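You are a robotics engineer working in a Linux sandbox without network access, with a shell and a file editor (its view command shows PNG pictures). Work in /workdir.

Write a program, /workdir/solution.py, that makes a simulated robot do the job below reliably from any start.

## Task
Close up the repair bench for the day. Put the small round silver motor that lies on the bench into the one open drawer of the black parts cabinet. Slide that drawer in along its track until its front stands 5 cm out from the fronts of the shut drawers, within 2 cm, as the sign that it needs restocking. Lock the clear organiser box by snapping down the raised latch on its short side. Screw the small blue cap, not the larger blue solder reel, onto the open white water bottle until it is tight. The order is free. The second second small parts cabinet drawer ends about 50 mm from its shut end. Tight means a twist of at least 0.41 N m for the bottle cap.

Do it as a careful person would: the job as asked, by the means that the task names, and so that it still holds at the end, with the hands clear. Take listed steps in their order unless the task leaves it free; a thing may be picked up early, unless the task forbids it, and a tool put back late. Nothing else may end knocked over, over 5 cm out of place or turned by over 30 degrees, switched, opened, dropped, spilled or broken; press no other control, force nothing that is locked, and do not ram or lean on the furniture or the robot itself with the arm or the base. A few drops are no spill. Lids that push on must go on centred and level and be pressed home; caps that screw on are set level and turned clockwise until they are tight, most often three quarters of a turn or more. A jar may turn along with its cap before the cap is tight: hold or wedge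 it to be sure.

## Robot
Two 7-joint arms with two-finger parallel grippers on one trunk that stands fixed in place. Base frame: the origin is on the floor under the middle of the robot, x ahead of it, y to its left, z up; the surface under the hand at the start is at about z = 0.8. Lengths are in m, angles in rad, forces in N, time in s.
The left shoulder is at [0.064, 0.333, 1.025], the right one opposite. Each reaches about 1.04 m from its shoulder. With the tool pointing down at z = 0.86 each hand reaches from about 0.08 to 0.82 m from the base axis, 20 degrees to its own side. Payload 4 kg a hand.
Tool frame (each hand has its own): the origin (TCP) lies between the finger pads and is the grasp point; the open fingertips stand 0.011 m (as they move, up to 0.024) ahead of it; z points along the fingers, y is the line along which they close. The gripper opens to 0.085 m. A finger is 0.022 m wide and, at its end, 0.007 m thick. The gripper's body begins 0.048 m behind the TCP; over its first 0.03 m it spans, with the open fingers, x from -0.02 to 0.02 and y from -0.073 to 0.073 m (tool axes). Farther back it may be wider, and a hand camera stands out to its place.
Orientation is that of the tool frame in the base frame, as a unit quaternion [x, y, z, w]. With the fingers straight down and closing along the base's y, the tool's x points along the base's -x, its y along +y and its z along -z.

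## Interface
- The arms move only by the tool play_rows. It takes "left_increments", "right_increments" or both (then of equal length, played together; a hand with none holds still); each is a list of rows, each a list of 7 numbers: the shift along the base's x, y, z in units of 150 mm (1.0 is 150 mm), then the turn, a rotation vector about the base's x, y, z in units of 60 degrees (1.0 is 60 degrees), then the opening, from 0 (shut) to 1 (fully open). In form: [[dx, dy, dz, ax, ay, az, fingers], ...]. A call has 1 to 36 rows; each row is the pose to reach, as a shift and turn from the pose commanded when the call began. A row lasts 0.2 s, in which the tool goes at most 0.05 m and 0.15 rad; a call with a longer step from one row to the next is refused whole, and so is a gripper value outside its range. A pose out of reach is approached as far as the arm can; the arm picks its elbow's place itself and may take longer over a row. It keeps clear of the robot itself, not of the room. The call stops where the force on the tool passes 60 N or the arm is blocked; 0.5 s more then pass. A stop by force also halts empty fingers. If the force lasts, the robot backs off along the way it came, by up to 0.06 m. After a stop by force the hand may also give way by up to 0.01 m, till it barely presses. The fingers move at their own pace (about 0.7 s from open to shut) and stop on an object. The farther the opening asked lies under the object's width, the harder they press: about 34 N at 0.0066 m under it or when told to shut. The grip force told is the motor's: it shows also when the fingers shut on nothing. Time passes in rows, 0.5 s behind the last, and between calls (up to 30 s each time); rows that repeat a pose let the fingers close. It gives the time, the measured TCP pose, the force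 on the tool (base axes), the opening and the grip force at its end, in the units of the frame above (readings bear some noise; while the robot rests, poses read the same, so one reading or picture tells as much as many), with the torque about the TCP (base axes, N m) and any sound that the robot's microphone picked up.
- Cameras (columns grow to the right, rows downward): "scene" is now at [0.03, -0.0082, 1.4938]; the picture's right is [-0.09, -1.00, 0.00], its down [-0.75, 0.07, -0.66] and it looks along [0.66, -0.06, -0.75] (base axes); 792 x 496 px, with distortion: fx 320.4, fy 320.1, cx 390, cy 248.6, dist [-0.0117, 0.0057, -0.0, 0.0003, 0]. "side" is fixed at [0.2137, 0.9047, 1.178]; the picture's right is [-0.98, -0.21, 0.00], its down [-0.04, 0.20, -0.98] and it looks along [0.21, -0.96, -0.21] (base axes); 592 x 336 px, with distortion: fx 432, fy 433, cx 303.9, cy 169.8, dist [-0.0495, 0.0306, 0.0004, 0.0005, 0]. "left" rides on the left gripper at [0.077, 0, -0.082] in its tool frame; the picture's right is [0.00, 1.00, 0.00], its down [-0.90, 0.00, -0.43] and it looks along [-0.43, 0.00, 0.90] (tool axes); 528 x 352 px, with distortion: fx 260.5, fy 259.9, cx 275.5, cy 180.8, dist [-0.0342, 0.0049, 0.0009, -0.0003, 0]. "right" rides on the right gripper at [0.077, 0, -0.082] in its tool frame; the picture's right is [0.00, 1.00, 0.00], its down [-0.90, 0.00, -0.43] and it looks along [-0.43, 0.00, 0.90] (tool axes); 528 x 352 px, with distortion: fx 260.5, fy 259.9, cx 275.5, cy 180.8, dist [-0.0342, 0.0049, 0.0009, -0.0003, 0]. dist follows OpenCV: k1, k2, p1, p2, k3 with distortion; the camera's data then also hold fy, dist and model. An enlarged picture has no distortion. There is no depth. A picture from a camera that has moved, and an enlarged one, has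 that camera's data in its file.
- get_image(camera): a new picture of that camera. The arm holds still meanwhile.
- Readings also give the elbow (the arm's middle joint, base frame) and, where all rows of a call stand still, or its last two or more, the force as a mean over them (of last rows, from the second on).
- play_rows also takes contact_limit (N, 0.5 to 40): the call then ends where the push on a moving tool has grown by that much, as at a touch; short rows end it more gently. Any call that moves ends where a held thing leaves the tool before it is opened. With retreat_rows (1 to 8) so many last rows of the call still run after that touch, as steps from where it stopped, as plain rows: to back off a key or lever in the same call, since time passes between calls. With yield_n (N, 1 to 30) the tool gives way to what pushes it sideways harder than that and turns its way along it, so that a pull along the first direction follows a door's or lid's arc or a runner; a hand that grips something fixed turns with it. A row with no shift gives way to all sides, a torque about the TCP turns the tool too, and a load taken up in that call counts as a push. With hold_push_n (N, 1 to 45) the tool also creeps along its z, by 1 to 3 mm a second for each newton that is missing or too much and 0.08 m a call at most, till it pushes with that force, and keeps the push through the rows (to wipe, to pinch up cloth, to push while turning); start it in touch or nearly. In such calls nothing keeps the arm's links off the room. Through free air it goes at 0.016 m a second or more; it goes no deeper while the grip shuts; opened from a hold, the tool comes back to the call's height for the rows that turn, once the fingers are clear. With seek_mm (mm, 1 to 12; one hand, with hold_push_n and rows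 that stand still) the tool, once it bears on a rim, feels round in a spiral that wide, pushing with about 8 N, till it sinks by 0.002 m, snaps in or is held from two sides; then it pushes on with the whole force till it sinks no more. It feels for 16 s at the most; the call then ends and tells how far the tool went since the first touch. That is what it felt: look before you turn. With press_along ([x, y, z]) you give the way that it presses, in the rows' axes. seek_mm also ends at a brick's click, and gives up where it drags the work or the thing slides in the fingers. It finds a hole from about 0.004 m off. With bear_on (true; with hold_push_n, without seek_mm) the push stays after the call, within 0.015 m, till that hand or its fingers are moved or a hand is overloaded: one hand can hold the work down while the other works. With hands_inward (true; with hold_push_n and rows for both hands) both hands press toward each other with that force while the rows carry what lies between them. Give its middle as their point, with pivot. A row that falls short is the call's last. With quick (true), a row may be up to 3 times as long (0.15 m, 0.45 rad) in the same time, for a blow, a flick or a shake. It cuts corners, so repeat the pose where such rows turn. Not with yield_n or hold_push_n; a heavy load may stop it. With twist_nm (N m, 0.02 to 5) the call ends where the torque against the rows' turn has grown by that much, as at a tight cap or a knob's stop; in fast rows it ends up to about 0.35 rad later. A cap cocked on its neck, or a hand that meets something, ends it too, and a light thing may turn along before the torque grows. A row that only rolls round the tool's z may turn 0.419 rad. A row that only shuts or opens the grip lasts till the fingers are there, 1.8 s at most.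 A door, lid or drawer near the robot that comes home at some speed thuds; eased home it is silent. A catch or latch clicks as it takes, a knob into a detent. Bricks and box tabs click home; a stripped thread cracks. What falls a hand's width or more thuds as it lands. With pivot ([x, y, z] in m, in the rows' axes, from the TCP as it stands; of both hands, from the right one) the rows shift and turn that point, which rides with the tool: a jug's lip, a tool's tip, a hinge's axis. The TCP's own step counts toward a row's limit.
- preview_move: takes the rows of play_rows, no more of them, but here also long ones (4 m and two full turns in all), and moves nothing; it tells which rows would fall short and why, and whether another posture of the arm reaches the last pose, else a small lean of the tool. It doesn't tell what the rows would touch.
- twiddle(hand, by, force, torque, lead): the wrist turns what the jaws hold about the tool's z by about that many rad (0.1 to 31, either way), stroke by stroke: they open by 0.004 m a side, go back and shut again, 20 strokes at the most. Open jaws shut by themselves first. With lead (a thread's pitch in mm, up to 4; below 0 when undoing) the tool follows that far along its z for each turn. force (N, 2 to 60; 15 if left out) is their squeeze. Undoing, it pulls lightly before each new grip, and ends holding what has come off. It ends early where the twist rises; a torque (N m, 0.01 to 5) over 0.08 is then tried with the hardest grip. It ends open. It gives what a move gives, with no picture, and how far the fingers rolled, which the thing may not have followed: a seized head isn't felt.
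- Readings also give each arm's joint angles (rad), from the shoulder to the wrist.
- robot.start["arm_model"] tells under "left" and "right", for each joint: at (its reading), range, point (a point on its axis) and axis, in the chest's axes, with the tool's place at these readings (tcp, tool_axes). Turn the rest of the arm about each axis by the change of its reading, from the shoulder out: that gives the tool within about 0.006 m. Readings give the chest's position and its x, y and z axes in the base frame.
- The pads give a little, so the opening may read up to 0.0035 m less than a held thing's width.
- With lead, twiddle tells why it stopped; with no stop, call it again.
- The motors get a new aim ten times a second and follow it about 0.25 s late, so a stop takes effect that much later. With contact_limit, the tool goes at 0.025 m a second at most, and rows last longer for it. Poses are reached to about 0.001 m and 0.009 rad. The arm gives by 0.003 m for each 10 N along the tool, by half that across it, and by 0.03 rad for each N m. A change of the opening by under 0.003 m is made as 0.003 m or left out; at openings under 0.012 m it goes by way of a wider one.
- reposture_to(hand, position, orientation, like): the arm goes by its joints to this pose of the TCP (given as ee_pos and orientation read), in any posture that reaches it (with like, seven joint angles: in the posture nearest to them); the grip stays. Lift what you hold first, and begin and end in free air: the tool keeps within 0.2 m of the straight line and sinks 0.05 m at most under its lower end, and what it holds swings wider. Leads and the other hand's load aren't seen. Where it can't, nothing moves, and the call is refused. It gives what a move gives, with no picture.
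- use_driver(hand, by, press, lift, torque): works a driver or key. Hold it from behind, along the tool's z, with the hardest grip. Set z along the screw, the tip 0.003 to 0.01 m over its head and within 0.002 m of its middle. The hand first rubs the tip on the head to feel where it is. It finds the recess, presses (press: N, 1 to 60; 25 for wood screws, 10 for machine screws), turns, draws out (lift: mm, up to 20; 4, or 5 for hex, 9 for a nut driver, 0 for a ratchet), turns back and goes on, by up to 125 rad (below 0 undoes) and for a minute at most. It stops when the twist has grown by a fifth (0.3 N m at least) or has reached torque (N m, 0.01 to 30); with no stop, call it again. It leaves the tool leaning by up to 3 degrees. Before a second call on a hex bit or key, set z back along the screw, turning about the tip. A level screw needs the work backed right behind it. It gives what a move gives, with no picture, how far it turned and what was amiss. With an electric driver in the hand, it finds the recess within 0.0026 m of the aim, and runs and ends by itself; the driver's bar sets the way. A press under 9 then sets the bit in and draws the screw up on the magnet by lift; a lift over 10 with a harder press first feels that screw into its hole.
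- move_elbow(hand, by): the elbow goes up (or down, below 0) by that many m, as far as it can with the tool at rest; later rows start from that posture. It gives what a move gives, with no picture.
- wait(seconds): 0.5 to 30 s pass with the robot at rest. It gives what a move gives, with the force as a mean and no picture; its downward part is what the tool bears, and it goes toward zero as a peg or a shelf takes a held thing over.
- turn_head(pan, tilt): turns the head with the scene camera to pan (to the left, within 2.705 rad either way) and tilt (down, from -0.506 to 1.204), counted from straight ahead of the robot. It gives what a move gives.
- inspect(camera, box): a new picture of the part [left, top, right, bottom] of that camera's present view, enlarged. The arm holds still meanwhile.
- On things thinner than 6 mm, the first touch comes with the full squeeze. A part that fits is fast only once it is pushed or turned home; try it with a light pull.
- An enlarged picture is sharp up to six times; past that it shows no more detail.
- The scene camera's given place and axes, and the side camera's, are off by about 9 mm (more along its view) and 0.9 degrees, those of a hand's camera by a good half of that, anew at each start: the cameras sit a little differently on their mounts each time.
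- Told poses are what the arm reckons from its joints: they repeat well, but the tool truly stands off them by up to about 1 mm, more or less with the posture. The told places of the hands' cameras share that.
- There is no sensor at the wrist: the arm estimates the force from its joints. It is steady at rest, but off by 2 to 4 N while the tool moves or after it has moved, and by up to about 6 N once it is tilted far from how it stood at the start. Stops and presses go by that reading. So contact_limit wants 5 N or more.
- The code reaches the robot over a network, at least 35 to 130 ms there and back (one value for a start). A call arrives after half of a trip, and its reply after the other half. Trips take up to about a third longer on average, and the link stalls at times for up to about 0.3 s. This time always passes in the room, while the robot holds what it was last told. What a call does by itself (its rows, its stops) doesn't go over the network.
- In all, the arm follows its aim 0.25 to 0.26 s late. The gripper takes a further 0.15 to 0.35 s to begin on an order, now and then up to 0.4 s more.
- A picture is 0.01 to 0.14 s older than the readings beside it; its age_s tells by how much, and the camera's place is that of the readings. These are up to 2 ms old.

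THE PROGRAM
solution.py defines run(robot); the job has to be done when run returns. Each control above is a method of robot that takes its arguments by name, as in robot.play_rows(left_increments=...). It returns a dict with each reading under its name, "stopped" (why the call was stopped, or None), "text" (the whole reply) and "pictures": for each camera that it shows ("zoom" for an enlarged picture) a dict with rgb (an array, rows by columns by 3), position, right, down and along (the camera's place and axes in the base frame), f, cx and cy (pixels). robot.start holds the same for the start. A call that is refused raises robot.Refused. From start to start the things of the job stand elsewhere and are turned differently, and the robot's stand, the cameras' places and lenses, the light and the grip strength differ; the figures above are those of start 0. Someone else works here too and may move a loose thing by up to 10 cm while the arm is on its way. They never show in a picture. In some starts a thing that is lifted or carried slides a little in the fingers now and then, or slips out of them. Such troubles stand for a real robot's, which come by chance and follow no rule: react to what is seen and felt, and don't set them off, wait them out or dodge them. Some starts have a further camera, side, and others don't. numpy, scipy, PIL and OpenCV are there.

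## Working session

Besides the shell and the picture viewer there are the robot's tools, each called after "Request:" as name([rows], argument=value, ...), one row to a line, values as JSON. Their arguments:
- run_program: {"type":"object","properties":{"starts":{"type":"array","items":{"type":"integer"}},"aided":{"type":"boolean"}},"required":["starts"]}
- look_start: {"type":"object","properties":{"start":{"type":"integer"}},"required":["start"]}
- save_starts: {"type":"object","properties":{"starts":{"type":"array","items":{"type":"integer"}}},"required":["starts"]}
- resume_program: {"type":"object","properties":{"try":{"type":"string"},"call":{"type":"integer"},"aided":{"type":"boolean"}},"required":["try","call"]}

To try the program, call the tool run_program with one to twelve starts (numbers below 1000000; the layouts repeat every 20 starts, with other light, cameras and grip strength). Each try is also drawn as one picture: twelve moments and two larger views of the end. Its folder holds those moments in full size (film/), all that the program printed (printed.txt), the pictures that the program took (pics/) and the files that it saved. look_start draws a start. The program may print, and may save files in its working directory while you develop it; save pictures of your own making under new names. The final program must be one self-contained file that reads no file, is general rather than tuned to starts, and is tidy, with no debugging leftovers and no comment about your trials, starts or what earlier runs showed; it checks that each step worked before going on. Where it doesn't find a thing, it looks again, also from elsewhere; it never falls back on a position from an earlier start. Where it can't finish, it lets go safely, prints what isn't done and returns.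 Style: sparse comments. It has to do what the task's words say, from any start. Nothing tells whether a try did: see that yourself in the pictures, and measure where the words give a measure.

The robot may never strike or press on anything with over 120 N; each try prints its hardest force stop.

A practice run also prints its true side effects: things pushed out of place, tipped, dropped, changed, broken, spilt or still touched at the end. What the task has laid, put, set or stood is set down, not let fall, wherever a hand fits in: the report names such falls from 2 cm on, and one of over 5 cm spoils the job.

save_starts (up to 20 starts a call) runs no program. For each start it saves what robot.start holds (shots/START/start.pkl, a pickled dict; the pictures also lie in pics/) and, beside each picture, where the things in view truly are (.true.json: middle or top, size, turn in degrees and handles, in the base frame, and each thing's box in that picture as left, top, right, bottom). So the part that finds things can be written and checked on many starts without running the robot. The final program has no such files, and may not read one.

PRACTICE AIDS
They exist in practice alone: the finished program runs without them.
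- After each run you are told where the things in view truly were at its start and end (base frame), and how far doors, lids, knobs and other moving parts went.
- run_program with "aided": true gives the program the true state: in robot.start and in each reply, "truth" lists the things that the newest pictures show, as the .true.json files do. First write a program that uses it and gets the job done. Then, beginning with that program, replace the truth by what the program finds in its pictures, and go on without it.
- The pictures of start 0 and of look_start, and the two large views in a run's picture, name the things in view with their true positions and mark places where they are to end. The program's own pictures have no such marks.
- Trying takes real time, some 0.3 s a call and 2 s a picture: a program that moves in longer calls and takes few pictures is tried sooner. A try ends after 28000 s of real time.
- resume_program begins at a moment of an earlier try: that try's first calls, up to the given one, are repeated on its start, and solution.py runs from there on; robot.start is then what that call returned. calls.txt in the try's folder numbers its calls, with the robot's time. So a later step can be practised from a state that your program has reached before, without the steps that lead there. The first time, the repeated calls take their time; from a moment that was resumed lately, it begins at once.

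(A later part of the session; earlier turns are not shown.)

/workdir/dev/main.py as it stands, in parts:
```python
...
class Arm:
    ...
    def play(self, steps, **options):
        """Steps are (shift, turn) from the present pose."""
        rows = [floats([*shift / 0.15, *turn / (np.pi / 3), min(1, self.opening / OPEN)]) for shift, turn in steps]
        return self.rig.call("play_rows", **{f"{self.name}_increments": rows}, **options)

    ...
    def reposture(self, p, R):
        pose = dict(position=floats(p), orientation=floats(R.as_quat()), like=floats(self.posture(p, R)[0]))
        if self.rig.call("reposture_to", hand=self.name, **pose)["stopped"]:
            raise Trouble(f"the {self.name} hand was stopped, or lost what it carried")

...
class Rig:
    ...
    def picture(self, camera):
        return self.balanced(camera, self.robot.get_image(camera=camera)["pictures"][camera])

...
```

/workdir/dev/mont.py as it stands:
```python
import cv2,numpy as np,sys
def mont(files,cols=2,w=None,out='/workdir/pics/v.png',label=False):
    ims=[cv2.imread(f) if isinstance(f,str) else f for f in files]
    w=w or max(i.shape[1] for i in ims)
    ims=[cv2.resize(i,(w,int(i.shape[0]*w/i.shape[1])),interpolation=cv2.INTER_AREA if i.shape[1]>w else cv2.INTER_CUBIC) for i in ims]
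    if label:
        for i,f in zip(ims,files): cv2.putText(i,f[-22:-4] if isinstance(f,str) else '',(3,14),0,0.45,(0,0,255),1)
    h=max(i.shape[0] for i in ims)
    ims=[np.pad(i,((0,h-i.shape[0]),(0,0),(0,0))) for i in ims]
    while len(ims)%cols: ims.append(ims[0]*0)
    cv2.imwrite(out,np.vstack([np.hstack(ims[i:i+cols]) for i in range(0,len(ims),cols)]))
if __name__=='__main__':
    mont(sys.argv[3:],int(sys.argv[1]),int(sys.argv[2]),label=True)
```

```bash
cd /workdir; cat solution.py | sed -n 1000,1245p
```

```text
    else:
        middle, yaws = at_height(cap.at, rig.bench + CAP_R), [cap.yaw, cap.yaw + np.pi]
    return middle, *rig.best_grasp(arm, middle, yaws, 2 * CAP_R, views)


def carry_cap(rig, middle, p, R):
    """Moves the cap to an open place, which it gives."""
    arm, width = rig.left, 2 * CAP_R
    place = at_height(rig.clear_place(arm, middle), middle[2])
    turns = [spin(yaw - camera_yaw(R)) for yaw in (TIPPING_YAW - np.pi, TIPPING_YAW)]
    end, end_R = rig.roomiest(arm, [(place + turn.apply(p - middle), turn * R) for turn in turns], width + 0.016)
    arm.travel(p + 0.05 * UP, R)
    arm.take(p, R, width)
    end[2] = arm.p[2]
    arm.lift()
    arm.travel(end + 0.05 * UP, end_R)
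    arm.set_down(end, end_R)
    arm.let_go()
    return place


def tip_cap(rig, cap):
    """Tips the cap over by a quarter, with half a turn of the hand about an axis that leans by 45 degrees."""
    arm, width = rig.right, 2 * CAP_R
    yaw = TIPPING_YAW if cap.yaw is None else cap.yaw + np.pi * (np.cos(cap.yaw - TIPPING_YAW) < 0)
    on_side = at_height(cap.at, rig.bench + CAP_R)
    p, R = rig.grasp_pose(cap.at, attitude(yaw, 0.95), width)
    half = Rot.from_rotvec(np.pi / 2 * (heading(yaw) - UP) / np.sqrt(2))
    start, end = (p, R), (on_side + (half * half).apply(p - cap.at), half * half * R)
    arm.travel(cap.at + 0.1 * UP, attitude(yaw))
    if cap.yaw is not None:
        # Turned round first, so that a second tipping goes on where the first one left off.
        start, end = end, start
        arm.take(*rig.grasp_pose(on_side, attitude(yaw), width), width)
        arm.lift()
        arm.roll(np.pi)
        arm.set_down(arm.taken_at[0], arm.R)
        arm.lift()
    arm.move(start[0] + 0.06 * UP, start[1])
    arm.take(*start, width)
    arm.move(start[0] + 0.02 * UP, speed=0.05)
    arm.move(cap.at + 0.042 * UP, half * R)
    arm.move(end[0] + 0.02 * UP, end[1])
    arm.set_down(*end)
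    arm.lift()
    arm.let_go()


def right_cap(rig, place):
    """Tips the cap at this open place until it stands on its open end."""
    rig.left.park()
    for _ in range(3):
        cap, views = rig.locate(rig.right, CAP, known=place)
        if is_upright(cap, views) or apart(cap.at, place) > 0.04:
            break
        tip_cap(rig, cap)
    rig.right.park()


def ready_cap(rig):
    """Sees to it that the cap stands upright where it can be taken from straight above; gives that grasp."""
    place = None
    for _ in range(3):
        cap, views = rig.locate(rig.left, CAP, known=place)
        middle, p, R = cap_grasp(rig, cap, views)
        upright = is_upright(cap, views)
        if upright and R.apply(UP)[2] < -0.999:
            return middle, p, R
        place = carry_cap(rig, middle, p, R)
        if not upright:
            right_cap(rig, place)
    raise Trouble("the cap could not be stood upright")


def cap_in_hand(rig, held):
    """Where the cap's middle is seen in the tool's frame, if it is about at `held`."""
    arm = rig.left
    rig.call("wait", seconds=0.5)
    guess = arm.p + arm.R.apply(held)
    middle, tilt = fit_held_cap(rig.look(arm, guess, 0.035)[1], guess, arm.R.apply([0, 1, 0]))
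    if abs(tilt) > 0.12 or np.linalg.norm(middle - guess) > 0.01:
        raise Trouble("the cap sits badly in the fingers")
    return arm.R.inv().apply(middle - arm.p)


def pick_cap(rig):
    """Gives where the camera sees the cap in the tool's frame, and the error of that sight along the pads."""
    arm, width = rig.left, 2 * CAP_R
    middle, p, R = ready_cap(rig)
    arm.travel(p + (HOVER - 0.01) * UP, R)
    middle = at_height(rig.circle(arm, at_height(middle, rig.bench + CAP_EDGE_Z), 1), middle[2])
    arm.take(*rig.grasp_pose(middle, R, width), width)
    held = arm.R.inv().apply(middle - arm.p) * [1, 0, 1]
    seen = cap_in_hand(rig, held)
    arm.lift()
    return seen, (seen - held) * [1, 0, 1]


def wound_back(arm, p):
    """Fingers down over `p`, with the wrist at the start of its clockwise range."""
    return attitude(arm.outward(p) + 2.6)


def centre_on_neck(rig):
    """Measures the neck from opposite sides, which also shows what is left of the camera's error."""
    arm = rig.left
    neck, seen = rig.locate(arm, NECK, known=rig.bottle)[0].at, []
    for turn in (np.pi, 0):
        arm.travel(neck + HOVER * UP, spin(-turn) * wound_back(arm, neck))
        seen.append(rig.circle(arm, neck, -1))
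    error = (seen[0] - seen[1]) / 2
    if np.linalg.norm(error) > 0.0035:
        raise Trouble("the bottle moved while it was measured")
    rig.shift_camera(arm, error)
    rig.bottle = seen[1] + error


def start_cap(rig):
    """Sets the cap on the neck and runs it on a little."""
    arm = rig.left
    rig.right.park()
    centre_on_neck(rig)
    seen, error = pick_cap(rig)
    R = wound_back(arm, rig.bottle)
    arm.travel(rig.bottle + HOVER * UP, R)
    arm.check_load(2 * CAP_R)
    rig.bottle = rig.circle(arm, rig.bottle, -1)
    held = cap_in_hand(rig, seen) - error
    on_rim = at_height(rig.bottle, rig.bench + RIM_Z + CAP_H / 2) - R.apply(held)
    seated, missed = on_rim[2] - 0.006, on_rim[2] - 0.017
    arm.settle(on_rim + 0.008 * UP, R)
    arm.slide(on_rim - 0.02 * UP, R, contact_limit=6)
    for reach in (3, 5):
        arm.check_load(2 * CAP_R)
        if arm.p[2] < missed:
            break
        if arm.p[2] > seated:
            arm.play(STILL, hold_push_n=8, seek_mm=reach)
        arm.roll(1.2, hold_push_n=8, pivot=floats(arm.R.apply(held)))
    if not missed < arm.p[2] < seated and not arm.is_held_down():
        raise Trouble("the cap did not go down on the neck")
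    rig.bottle, rig.cap_started = arm.p, True
    arm.release()


def hold_bottle(rig):
    """Takes the bottle by its shoulder with the level right hand, while the left one watches."""
    arm, watcher = rig.right, rig.left
    capped = rig.locate(watcher, CAPPED, known=rig.bottle)[0]
    top = rig.circle(watcher, at_height(capped.at, rig.bench + CAPPED_Z), 1)
    rig.bottle = hold = at_height(top, rig.bench + SHOULDER_Z)
    sides = arm.outward(hold) + np.arange(0.3, 1.35, 0.1)
    R = arm.easiest([(hold, attitude(a - np.pi, np.pi / 2, a)) for a in sides])[1]
    beyond = bearing(R.apply(UP)) + np.array([0, 0.4, -0.4, 0.8, -0.8])
    watcher.travel(*watcher.easiest([(hold + 0.18 * heading(a) + 0.18 * UP, attitude(a)) for a in beyond]))
    arm.travel(hold + 0.23 * UP, R)
    plan = Plan(rig.look(watcher, top, 0.04), top, 0.02, 0.0005)
    if plan.blue[plan.distances(top) < CAP_R].mean() < 0.8:
        raise Trouble("the bottle is no longer where it was")
    arm.move(hold + 0.13 * UP, R, speed=0.12)
    for _ in range(3):
        arm.grip(OPEN)
        arm.slide(hold, R, contact_limit=10)
        if arm.p[2] > hold[2] + 0.016:
            break
        arm.grip(0)
        if arm.width > 2 * BOTTLE_R - 0.007 and arm.p[2] < hold[2] + 0.008:
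            return
    raise Trouble("the right hand did not get hold of the bottle")


def turn_cap(rig, top):
    """One stroke of the left wrist; gives the twist that the cap held at its end."""
    arm = rig.left
    R = wound_back(arm, top)
    arm.grip(2 * CAP_R + 0.016)
    arm.move(top + 0.03 * UP, R)
    arm.move(top + 0.009 * UP, R, contact_limit=10)
    arm.grip(0)
    arm.check_load(2 * CAP_R)
    slack = arm.twist()
    if any(arm.roll(2.2, twist_nm=0.35, hold_push_n=5)["stopped"] for _ in range(2)):
        for _ in range(10):
            if arm.twist() - slack > TWIST:
                break
            arm.roll(0.06)
    held = arm.twist()
    arm.release()
    return held - arm.twist()


def cap_bottle(rig):
    arm = rig.left
    if not rig.cap_started:
        start_cap(rig)
    hold_bottle(rig)
    top = at_height(rig.bottle, rig.bench + CAPPED_Z)
    for _ in range(4):
        arm.travel(top + HOVER * UP, wound_back(arm, top))
        top = rig.circle(arm, top, 1)
        if turn_cap(rig, top) > TIGHT:
            return
    raise Trouble("the cap did not come tight")


def clear_hands(rig):
    """Lets go of everything and moves both hands aside; gives whether that worked."""
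    for _ in range(3):
        try:
            for arm in (rig.left, rig.right):
                arm.let_go()
                arm.park()
            return True
        except Trouble:
            continue
    return False


def attempt(rig, step, what):
    """Runs a step, afresh after each trouble; gives whether it is done."""
    for failures in range(TRIES):
        rig.failures = failures
        try:
            step(rig)
            return True
        except (Trouble, ValueError, IndexError, cv2.error) as trouble:
            reason = trouble
        finally:
            clear_hands(rig)
    print(f"Not done: {what} ({reason}).")
    return False


def run(robot):
    rig = Rig(robot)
    if attempt(rig, get_ready, "any part of the job"):
        attempt(rig, lock_box, "locking the organiser box")
        attempt(rig, store_motor, "putting the motor into the drawer")
        attempt(rig, set_drawer, "setting the drawer 5 cm out")
        attempt(rig, cap_bottle, "screwing the cap on tight")
    if not clear_hands(rig):
        print("Not done: moving the hands clear.")
```

```bash
cd /workdir; for k in 210 211 214 216; do echo == $k; awk '{printf "%s:%s ", $1, $4}' runs/047_start$k/calls.txt | sed 's/play_rows/p/g; s/get_image/I/g; s/inspect/Z/g; s/reposture_to/R/g; s/wait/w/g' | tr ' ' '\n' | sed -n '140,330p' | tr '\n' ' '; echo; done
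```

```text
== 210
140:Z 141:p 142:R 143:p 144:p 145:R 146:p 147:I 148:Z 149:R 150:p 151:I 152:Z 153:R 154:p 155:I 156:Z 157:p 158:p 159:R 160:p 161:p 162:p 163:p 164:p 165:p 166:R 167:p 168:I 169:Z 170:R 171:p 172:I 173:Z 174:R 175:p 176:I 177:Z 178:p 179:p 180:R 181:p 182:p 183:R 184:p 185:I 186:Z 187:R 188:p 189:I 190:Z 191:p 192:R 193:p 194:I 195:Z 196:I 197:p 198:R 199:p 200:I 201:Z 202:R 203:p 204:I 205:Z 206:p 207:p 208:p 209:p 210:w 211:I 212:Z 213:p 214:p 215:R 216:p 217:I 218:Z 219:w 220:I 221:Z 222:p 223:p 224:p 225:p 226:p 227:p 228:p 229:R 230:p 231:I 232:Z 233:I 234:Z 235:R 236:p 237:R 238:p 239:I 240:Z 241:p 242:p 243:p 244:p 245:R 246:p 247:I 248:Z 249:p 250:p 251:p 252:p 253:w 254:p 255:w 256:p 257:w 258:p 259:w 260:p 261:w 262:p 263:w 264:w 265:p 266:w 267:p 268:p 269:R 270:p 271:p 272:p 273:R 274:p 275:p 276:p 
== 211
140:Z 141:p 142:R 143:p 144:p 145:R 146:p 147:I 148:Z 149:R 150:p 151:I 152:Z 153:R 154:p 155:I 156:Z 157:p 158:p 159:R 160:p 161:p 162:p 163:p 164:p 165:p 166:R 167:p 168:I 169:Z 170:R 171:p 172:I 173:Z 174:R 175:p 176:I 177:Z 178:p 179:p 180:R 181:p 182:p 183:R 184:p 185:I 186:Z 187:R 188:p 189:I 190:Z 191:p 192:R 193:p 194:I 195:Z 196:I 197:p 198:R 199:p 200:I 201:Z 202:R 203:p 204:I 205:Z 206:p 207:p 208:p 209:p 210:w 211:I 212:Z 213:p 214:p 215:R 216:p 217:I 218:Z 219:w 220:I 221:Z 222:p 223:p 224:p 225:p 226:p 227:p 228:p 229:p 230:p 231:p 232:R 233:p 234:I 235:Z 236:I 237:Z 238:R 239:p 240:R 241:p 242:I 243:Z 244:p 245:p 246:p 247:p 248:p 249:p 250:p 251:R 252:p 253:I 254:Z 255:p 256:p 257:p 258:p 259:w 260:p 261:w 262:p 263:w 264:p 265:w 266:w 267:p 268:w 269:p 270:R 271:p 272:I 273:Z 274:p 275:p 276:p 277:p 278:w 279:p 280:w 281:p 282:w 283:p 284:w 285:w 286:p 287:w 288:p 289:p 290:R 291:p 292:p 293:p 294:R 295:p 296:p 297:p 
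== 214
140:Z 141:p 142:R 143:p 144:p 145:R 146:p 147:I 148:Z 149:R 150:p 151:I 152:Z 153:R 154:p 155:I 156:Z 157:p 158:p 159:R 160:p 161:p 162:p 163:p 164:p 165:p 166:R 167:p 168:I 169:Z 170:R 171:p 172:I 173:Z 174:R 175:p 176:I 177:Z 178:p 179:p 180:R 181:p 182:p 183:R 184:p 185:I 186:Z 187:R 188:p 189:I 190:Z 191:p 192:R 193:p 194:I 195:Z 196:I 197:p 198:R 199:p 200:I 201:Z 202:R 203:p 204:I 205:Z 206:R 207:p 208:p 209:p 210:p 211:p 212:p 213:p 214:R 215:p 216:p 217:p 218:p 219:p 220:p 221:R 222:p 223:I 224:Z 225:R 226:p 227:I 228:Z 229:p 230:p 231:p 232:p 233:w 234:I 235:Z 236:p 237:p 238:R 239:p 240:I 241:Z 242:w 243:I 244:Z 245:p 246:p 247:p 248:p 249:p 250:p 251:p 252:p 253:R 254:p 255:I 256:Z 257:I 258:Z 259:R 260:p 261:R 262:p 263:I 264:Z 265:p 266:p 267:p 268:p 269:R 270:p 271:I 272:Z 273:p 274:p 275:p 276:p 277:w 278:p 279:w 280:p 281:w 282:p 283:w 284:p 285:w 286:w 287:p 288:w 289:p 290:p 291:R 292:p 293:p 294:p 295:R 296:p 297:p 298:p 
== 216
140:p 141:I 142:Z 143:R 144:p 145:I 146:Z 147:p 148:R 149:p 150:I 151:Z 152:R 153:p 154:I 155:Z 156:R 157:p 158:I 159:Z 160:p 161:p 162:p 163:p 164:p 165:p 166:R 167:p 168:p 169:p 170:p 171:p 172:p 173:p 174:I 175:Z 176:p 177:R 178:p 179:p 180:R 181:p 182:I 183:Z 184:R 185:p 186:I 187:Z 188:R 189:p 190:I 191:Z 192:p 193:p 194:R 195:p 196:p 197:p 198:p 199:p 200:p 201:R 202:p 203:I 204:Z 205:R 206:p 207:I 208:Z 209:R 210:p 211:I 212:Z 213:p 214:p 215:R 216:p 217:p 218:R 219:p 220:I 221:Z 222:R 223:p 224:I 225:Z 226:p 227:R 228:p 229:I 230:Z 231:I 232:p 233:R 234:p 235:I 236:Z 237:R 238:p 239:I 240:Z 241:p 242:p 243:p 244:p 245:w 246:I 247:Z 248:p 249:p 250:R 251:p 252:I 253:Z 254:w 255:I 256:Z 257:p 258:p 259:p 260:p 261:p 262:p 263:p 264:p 265:p 266:p 267:R 268:p 269:I 270:Z 271:I 272:Z 273:R 274:p 275:R 276:p 277:I 278:Z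 279:p 280:p 281:p 282:p 283:p 284:p 285:p 286:R 287:p 288:I 289:Z 290:p 291:p 292:p 293:p 294:w 295:p 296:w 297:p 298:w 299:p 300:w 301:p 302:w 303:p 304:w 305:p 306:w 307:w 308:p 309:w 310:p 311:p 312:R 313:p 314:p 315:p 316:R 317:p 318:p 319:p 
```

```bash
cd /workdir; python dev/mont.py 3 440 runs/047_start216/pics/{146_zoom,151_zoom,166_zoom,171_zoom,175_zoom,181_zoom,185_zoom,190_zoom,207_zoom}.png runs/047_start214/pics/{235_zoom,239_zoom,261_zoom}.png; sed -n 128,150p runs/047_start216/calls.txt | cut -c1-200
```

```text
128 282.0 s play_rows
129 283.0 s play_rows
130 285.4 s play_rows
131 287.5 s play_rows
132 291.7 s reposture_to
133 292.7 s play_rows
134 293.7 s play_rows
135 299.5 s reposture_to
136 300.5 s play_rows
137 300.5 s get_image
138 300.6 s inspect
139 303.8 s reposture_to
140 304.7 s play_rows
141 304.8 s get_image
142 304.8 s inspect
143 314.4 s reposture_to
144 315.4 s play_rows
145 315.4 s get_image
146 315.5 s inspect
147 318.4 s play_rows
148 322.8 s reposture_to
149 323.8 s play_rows
150 323.8 s get_image
```

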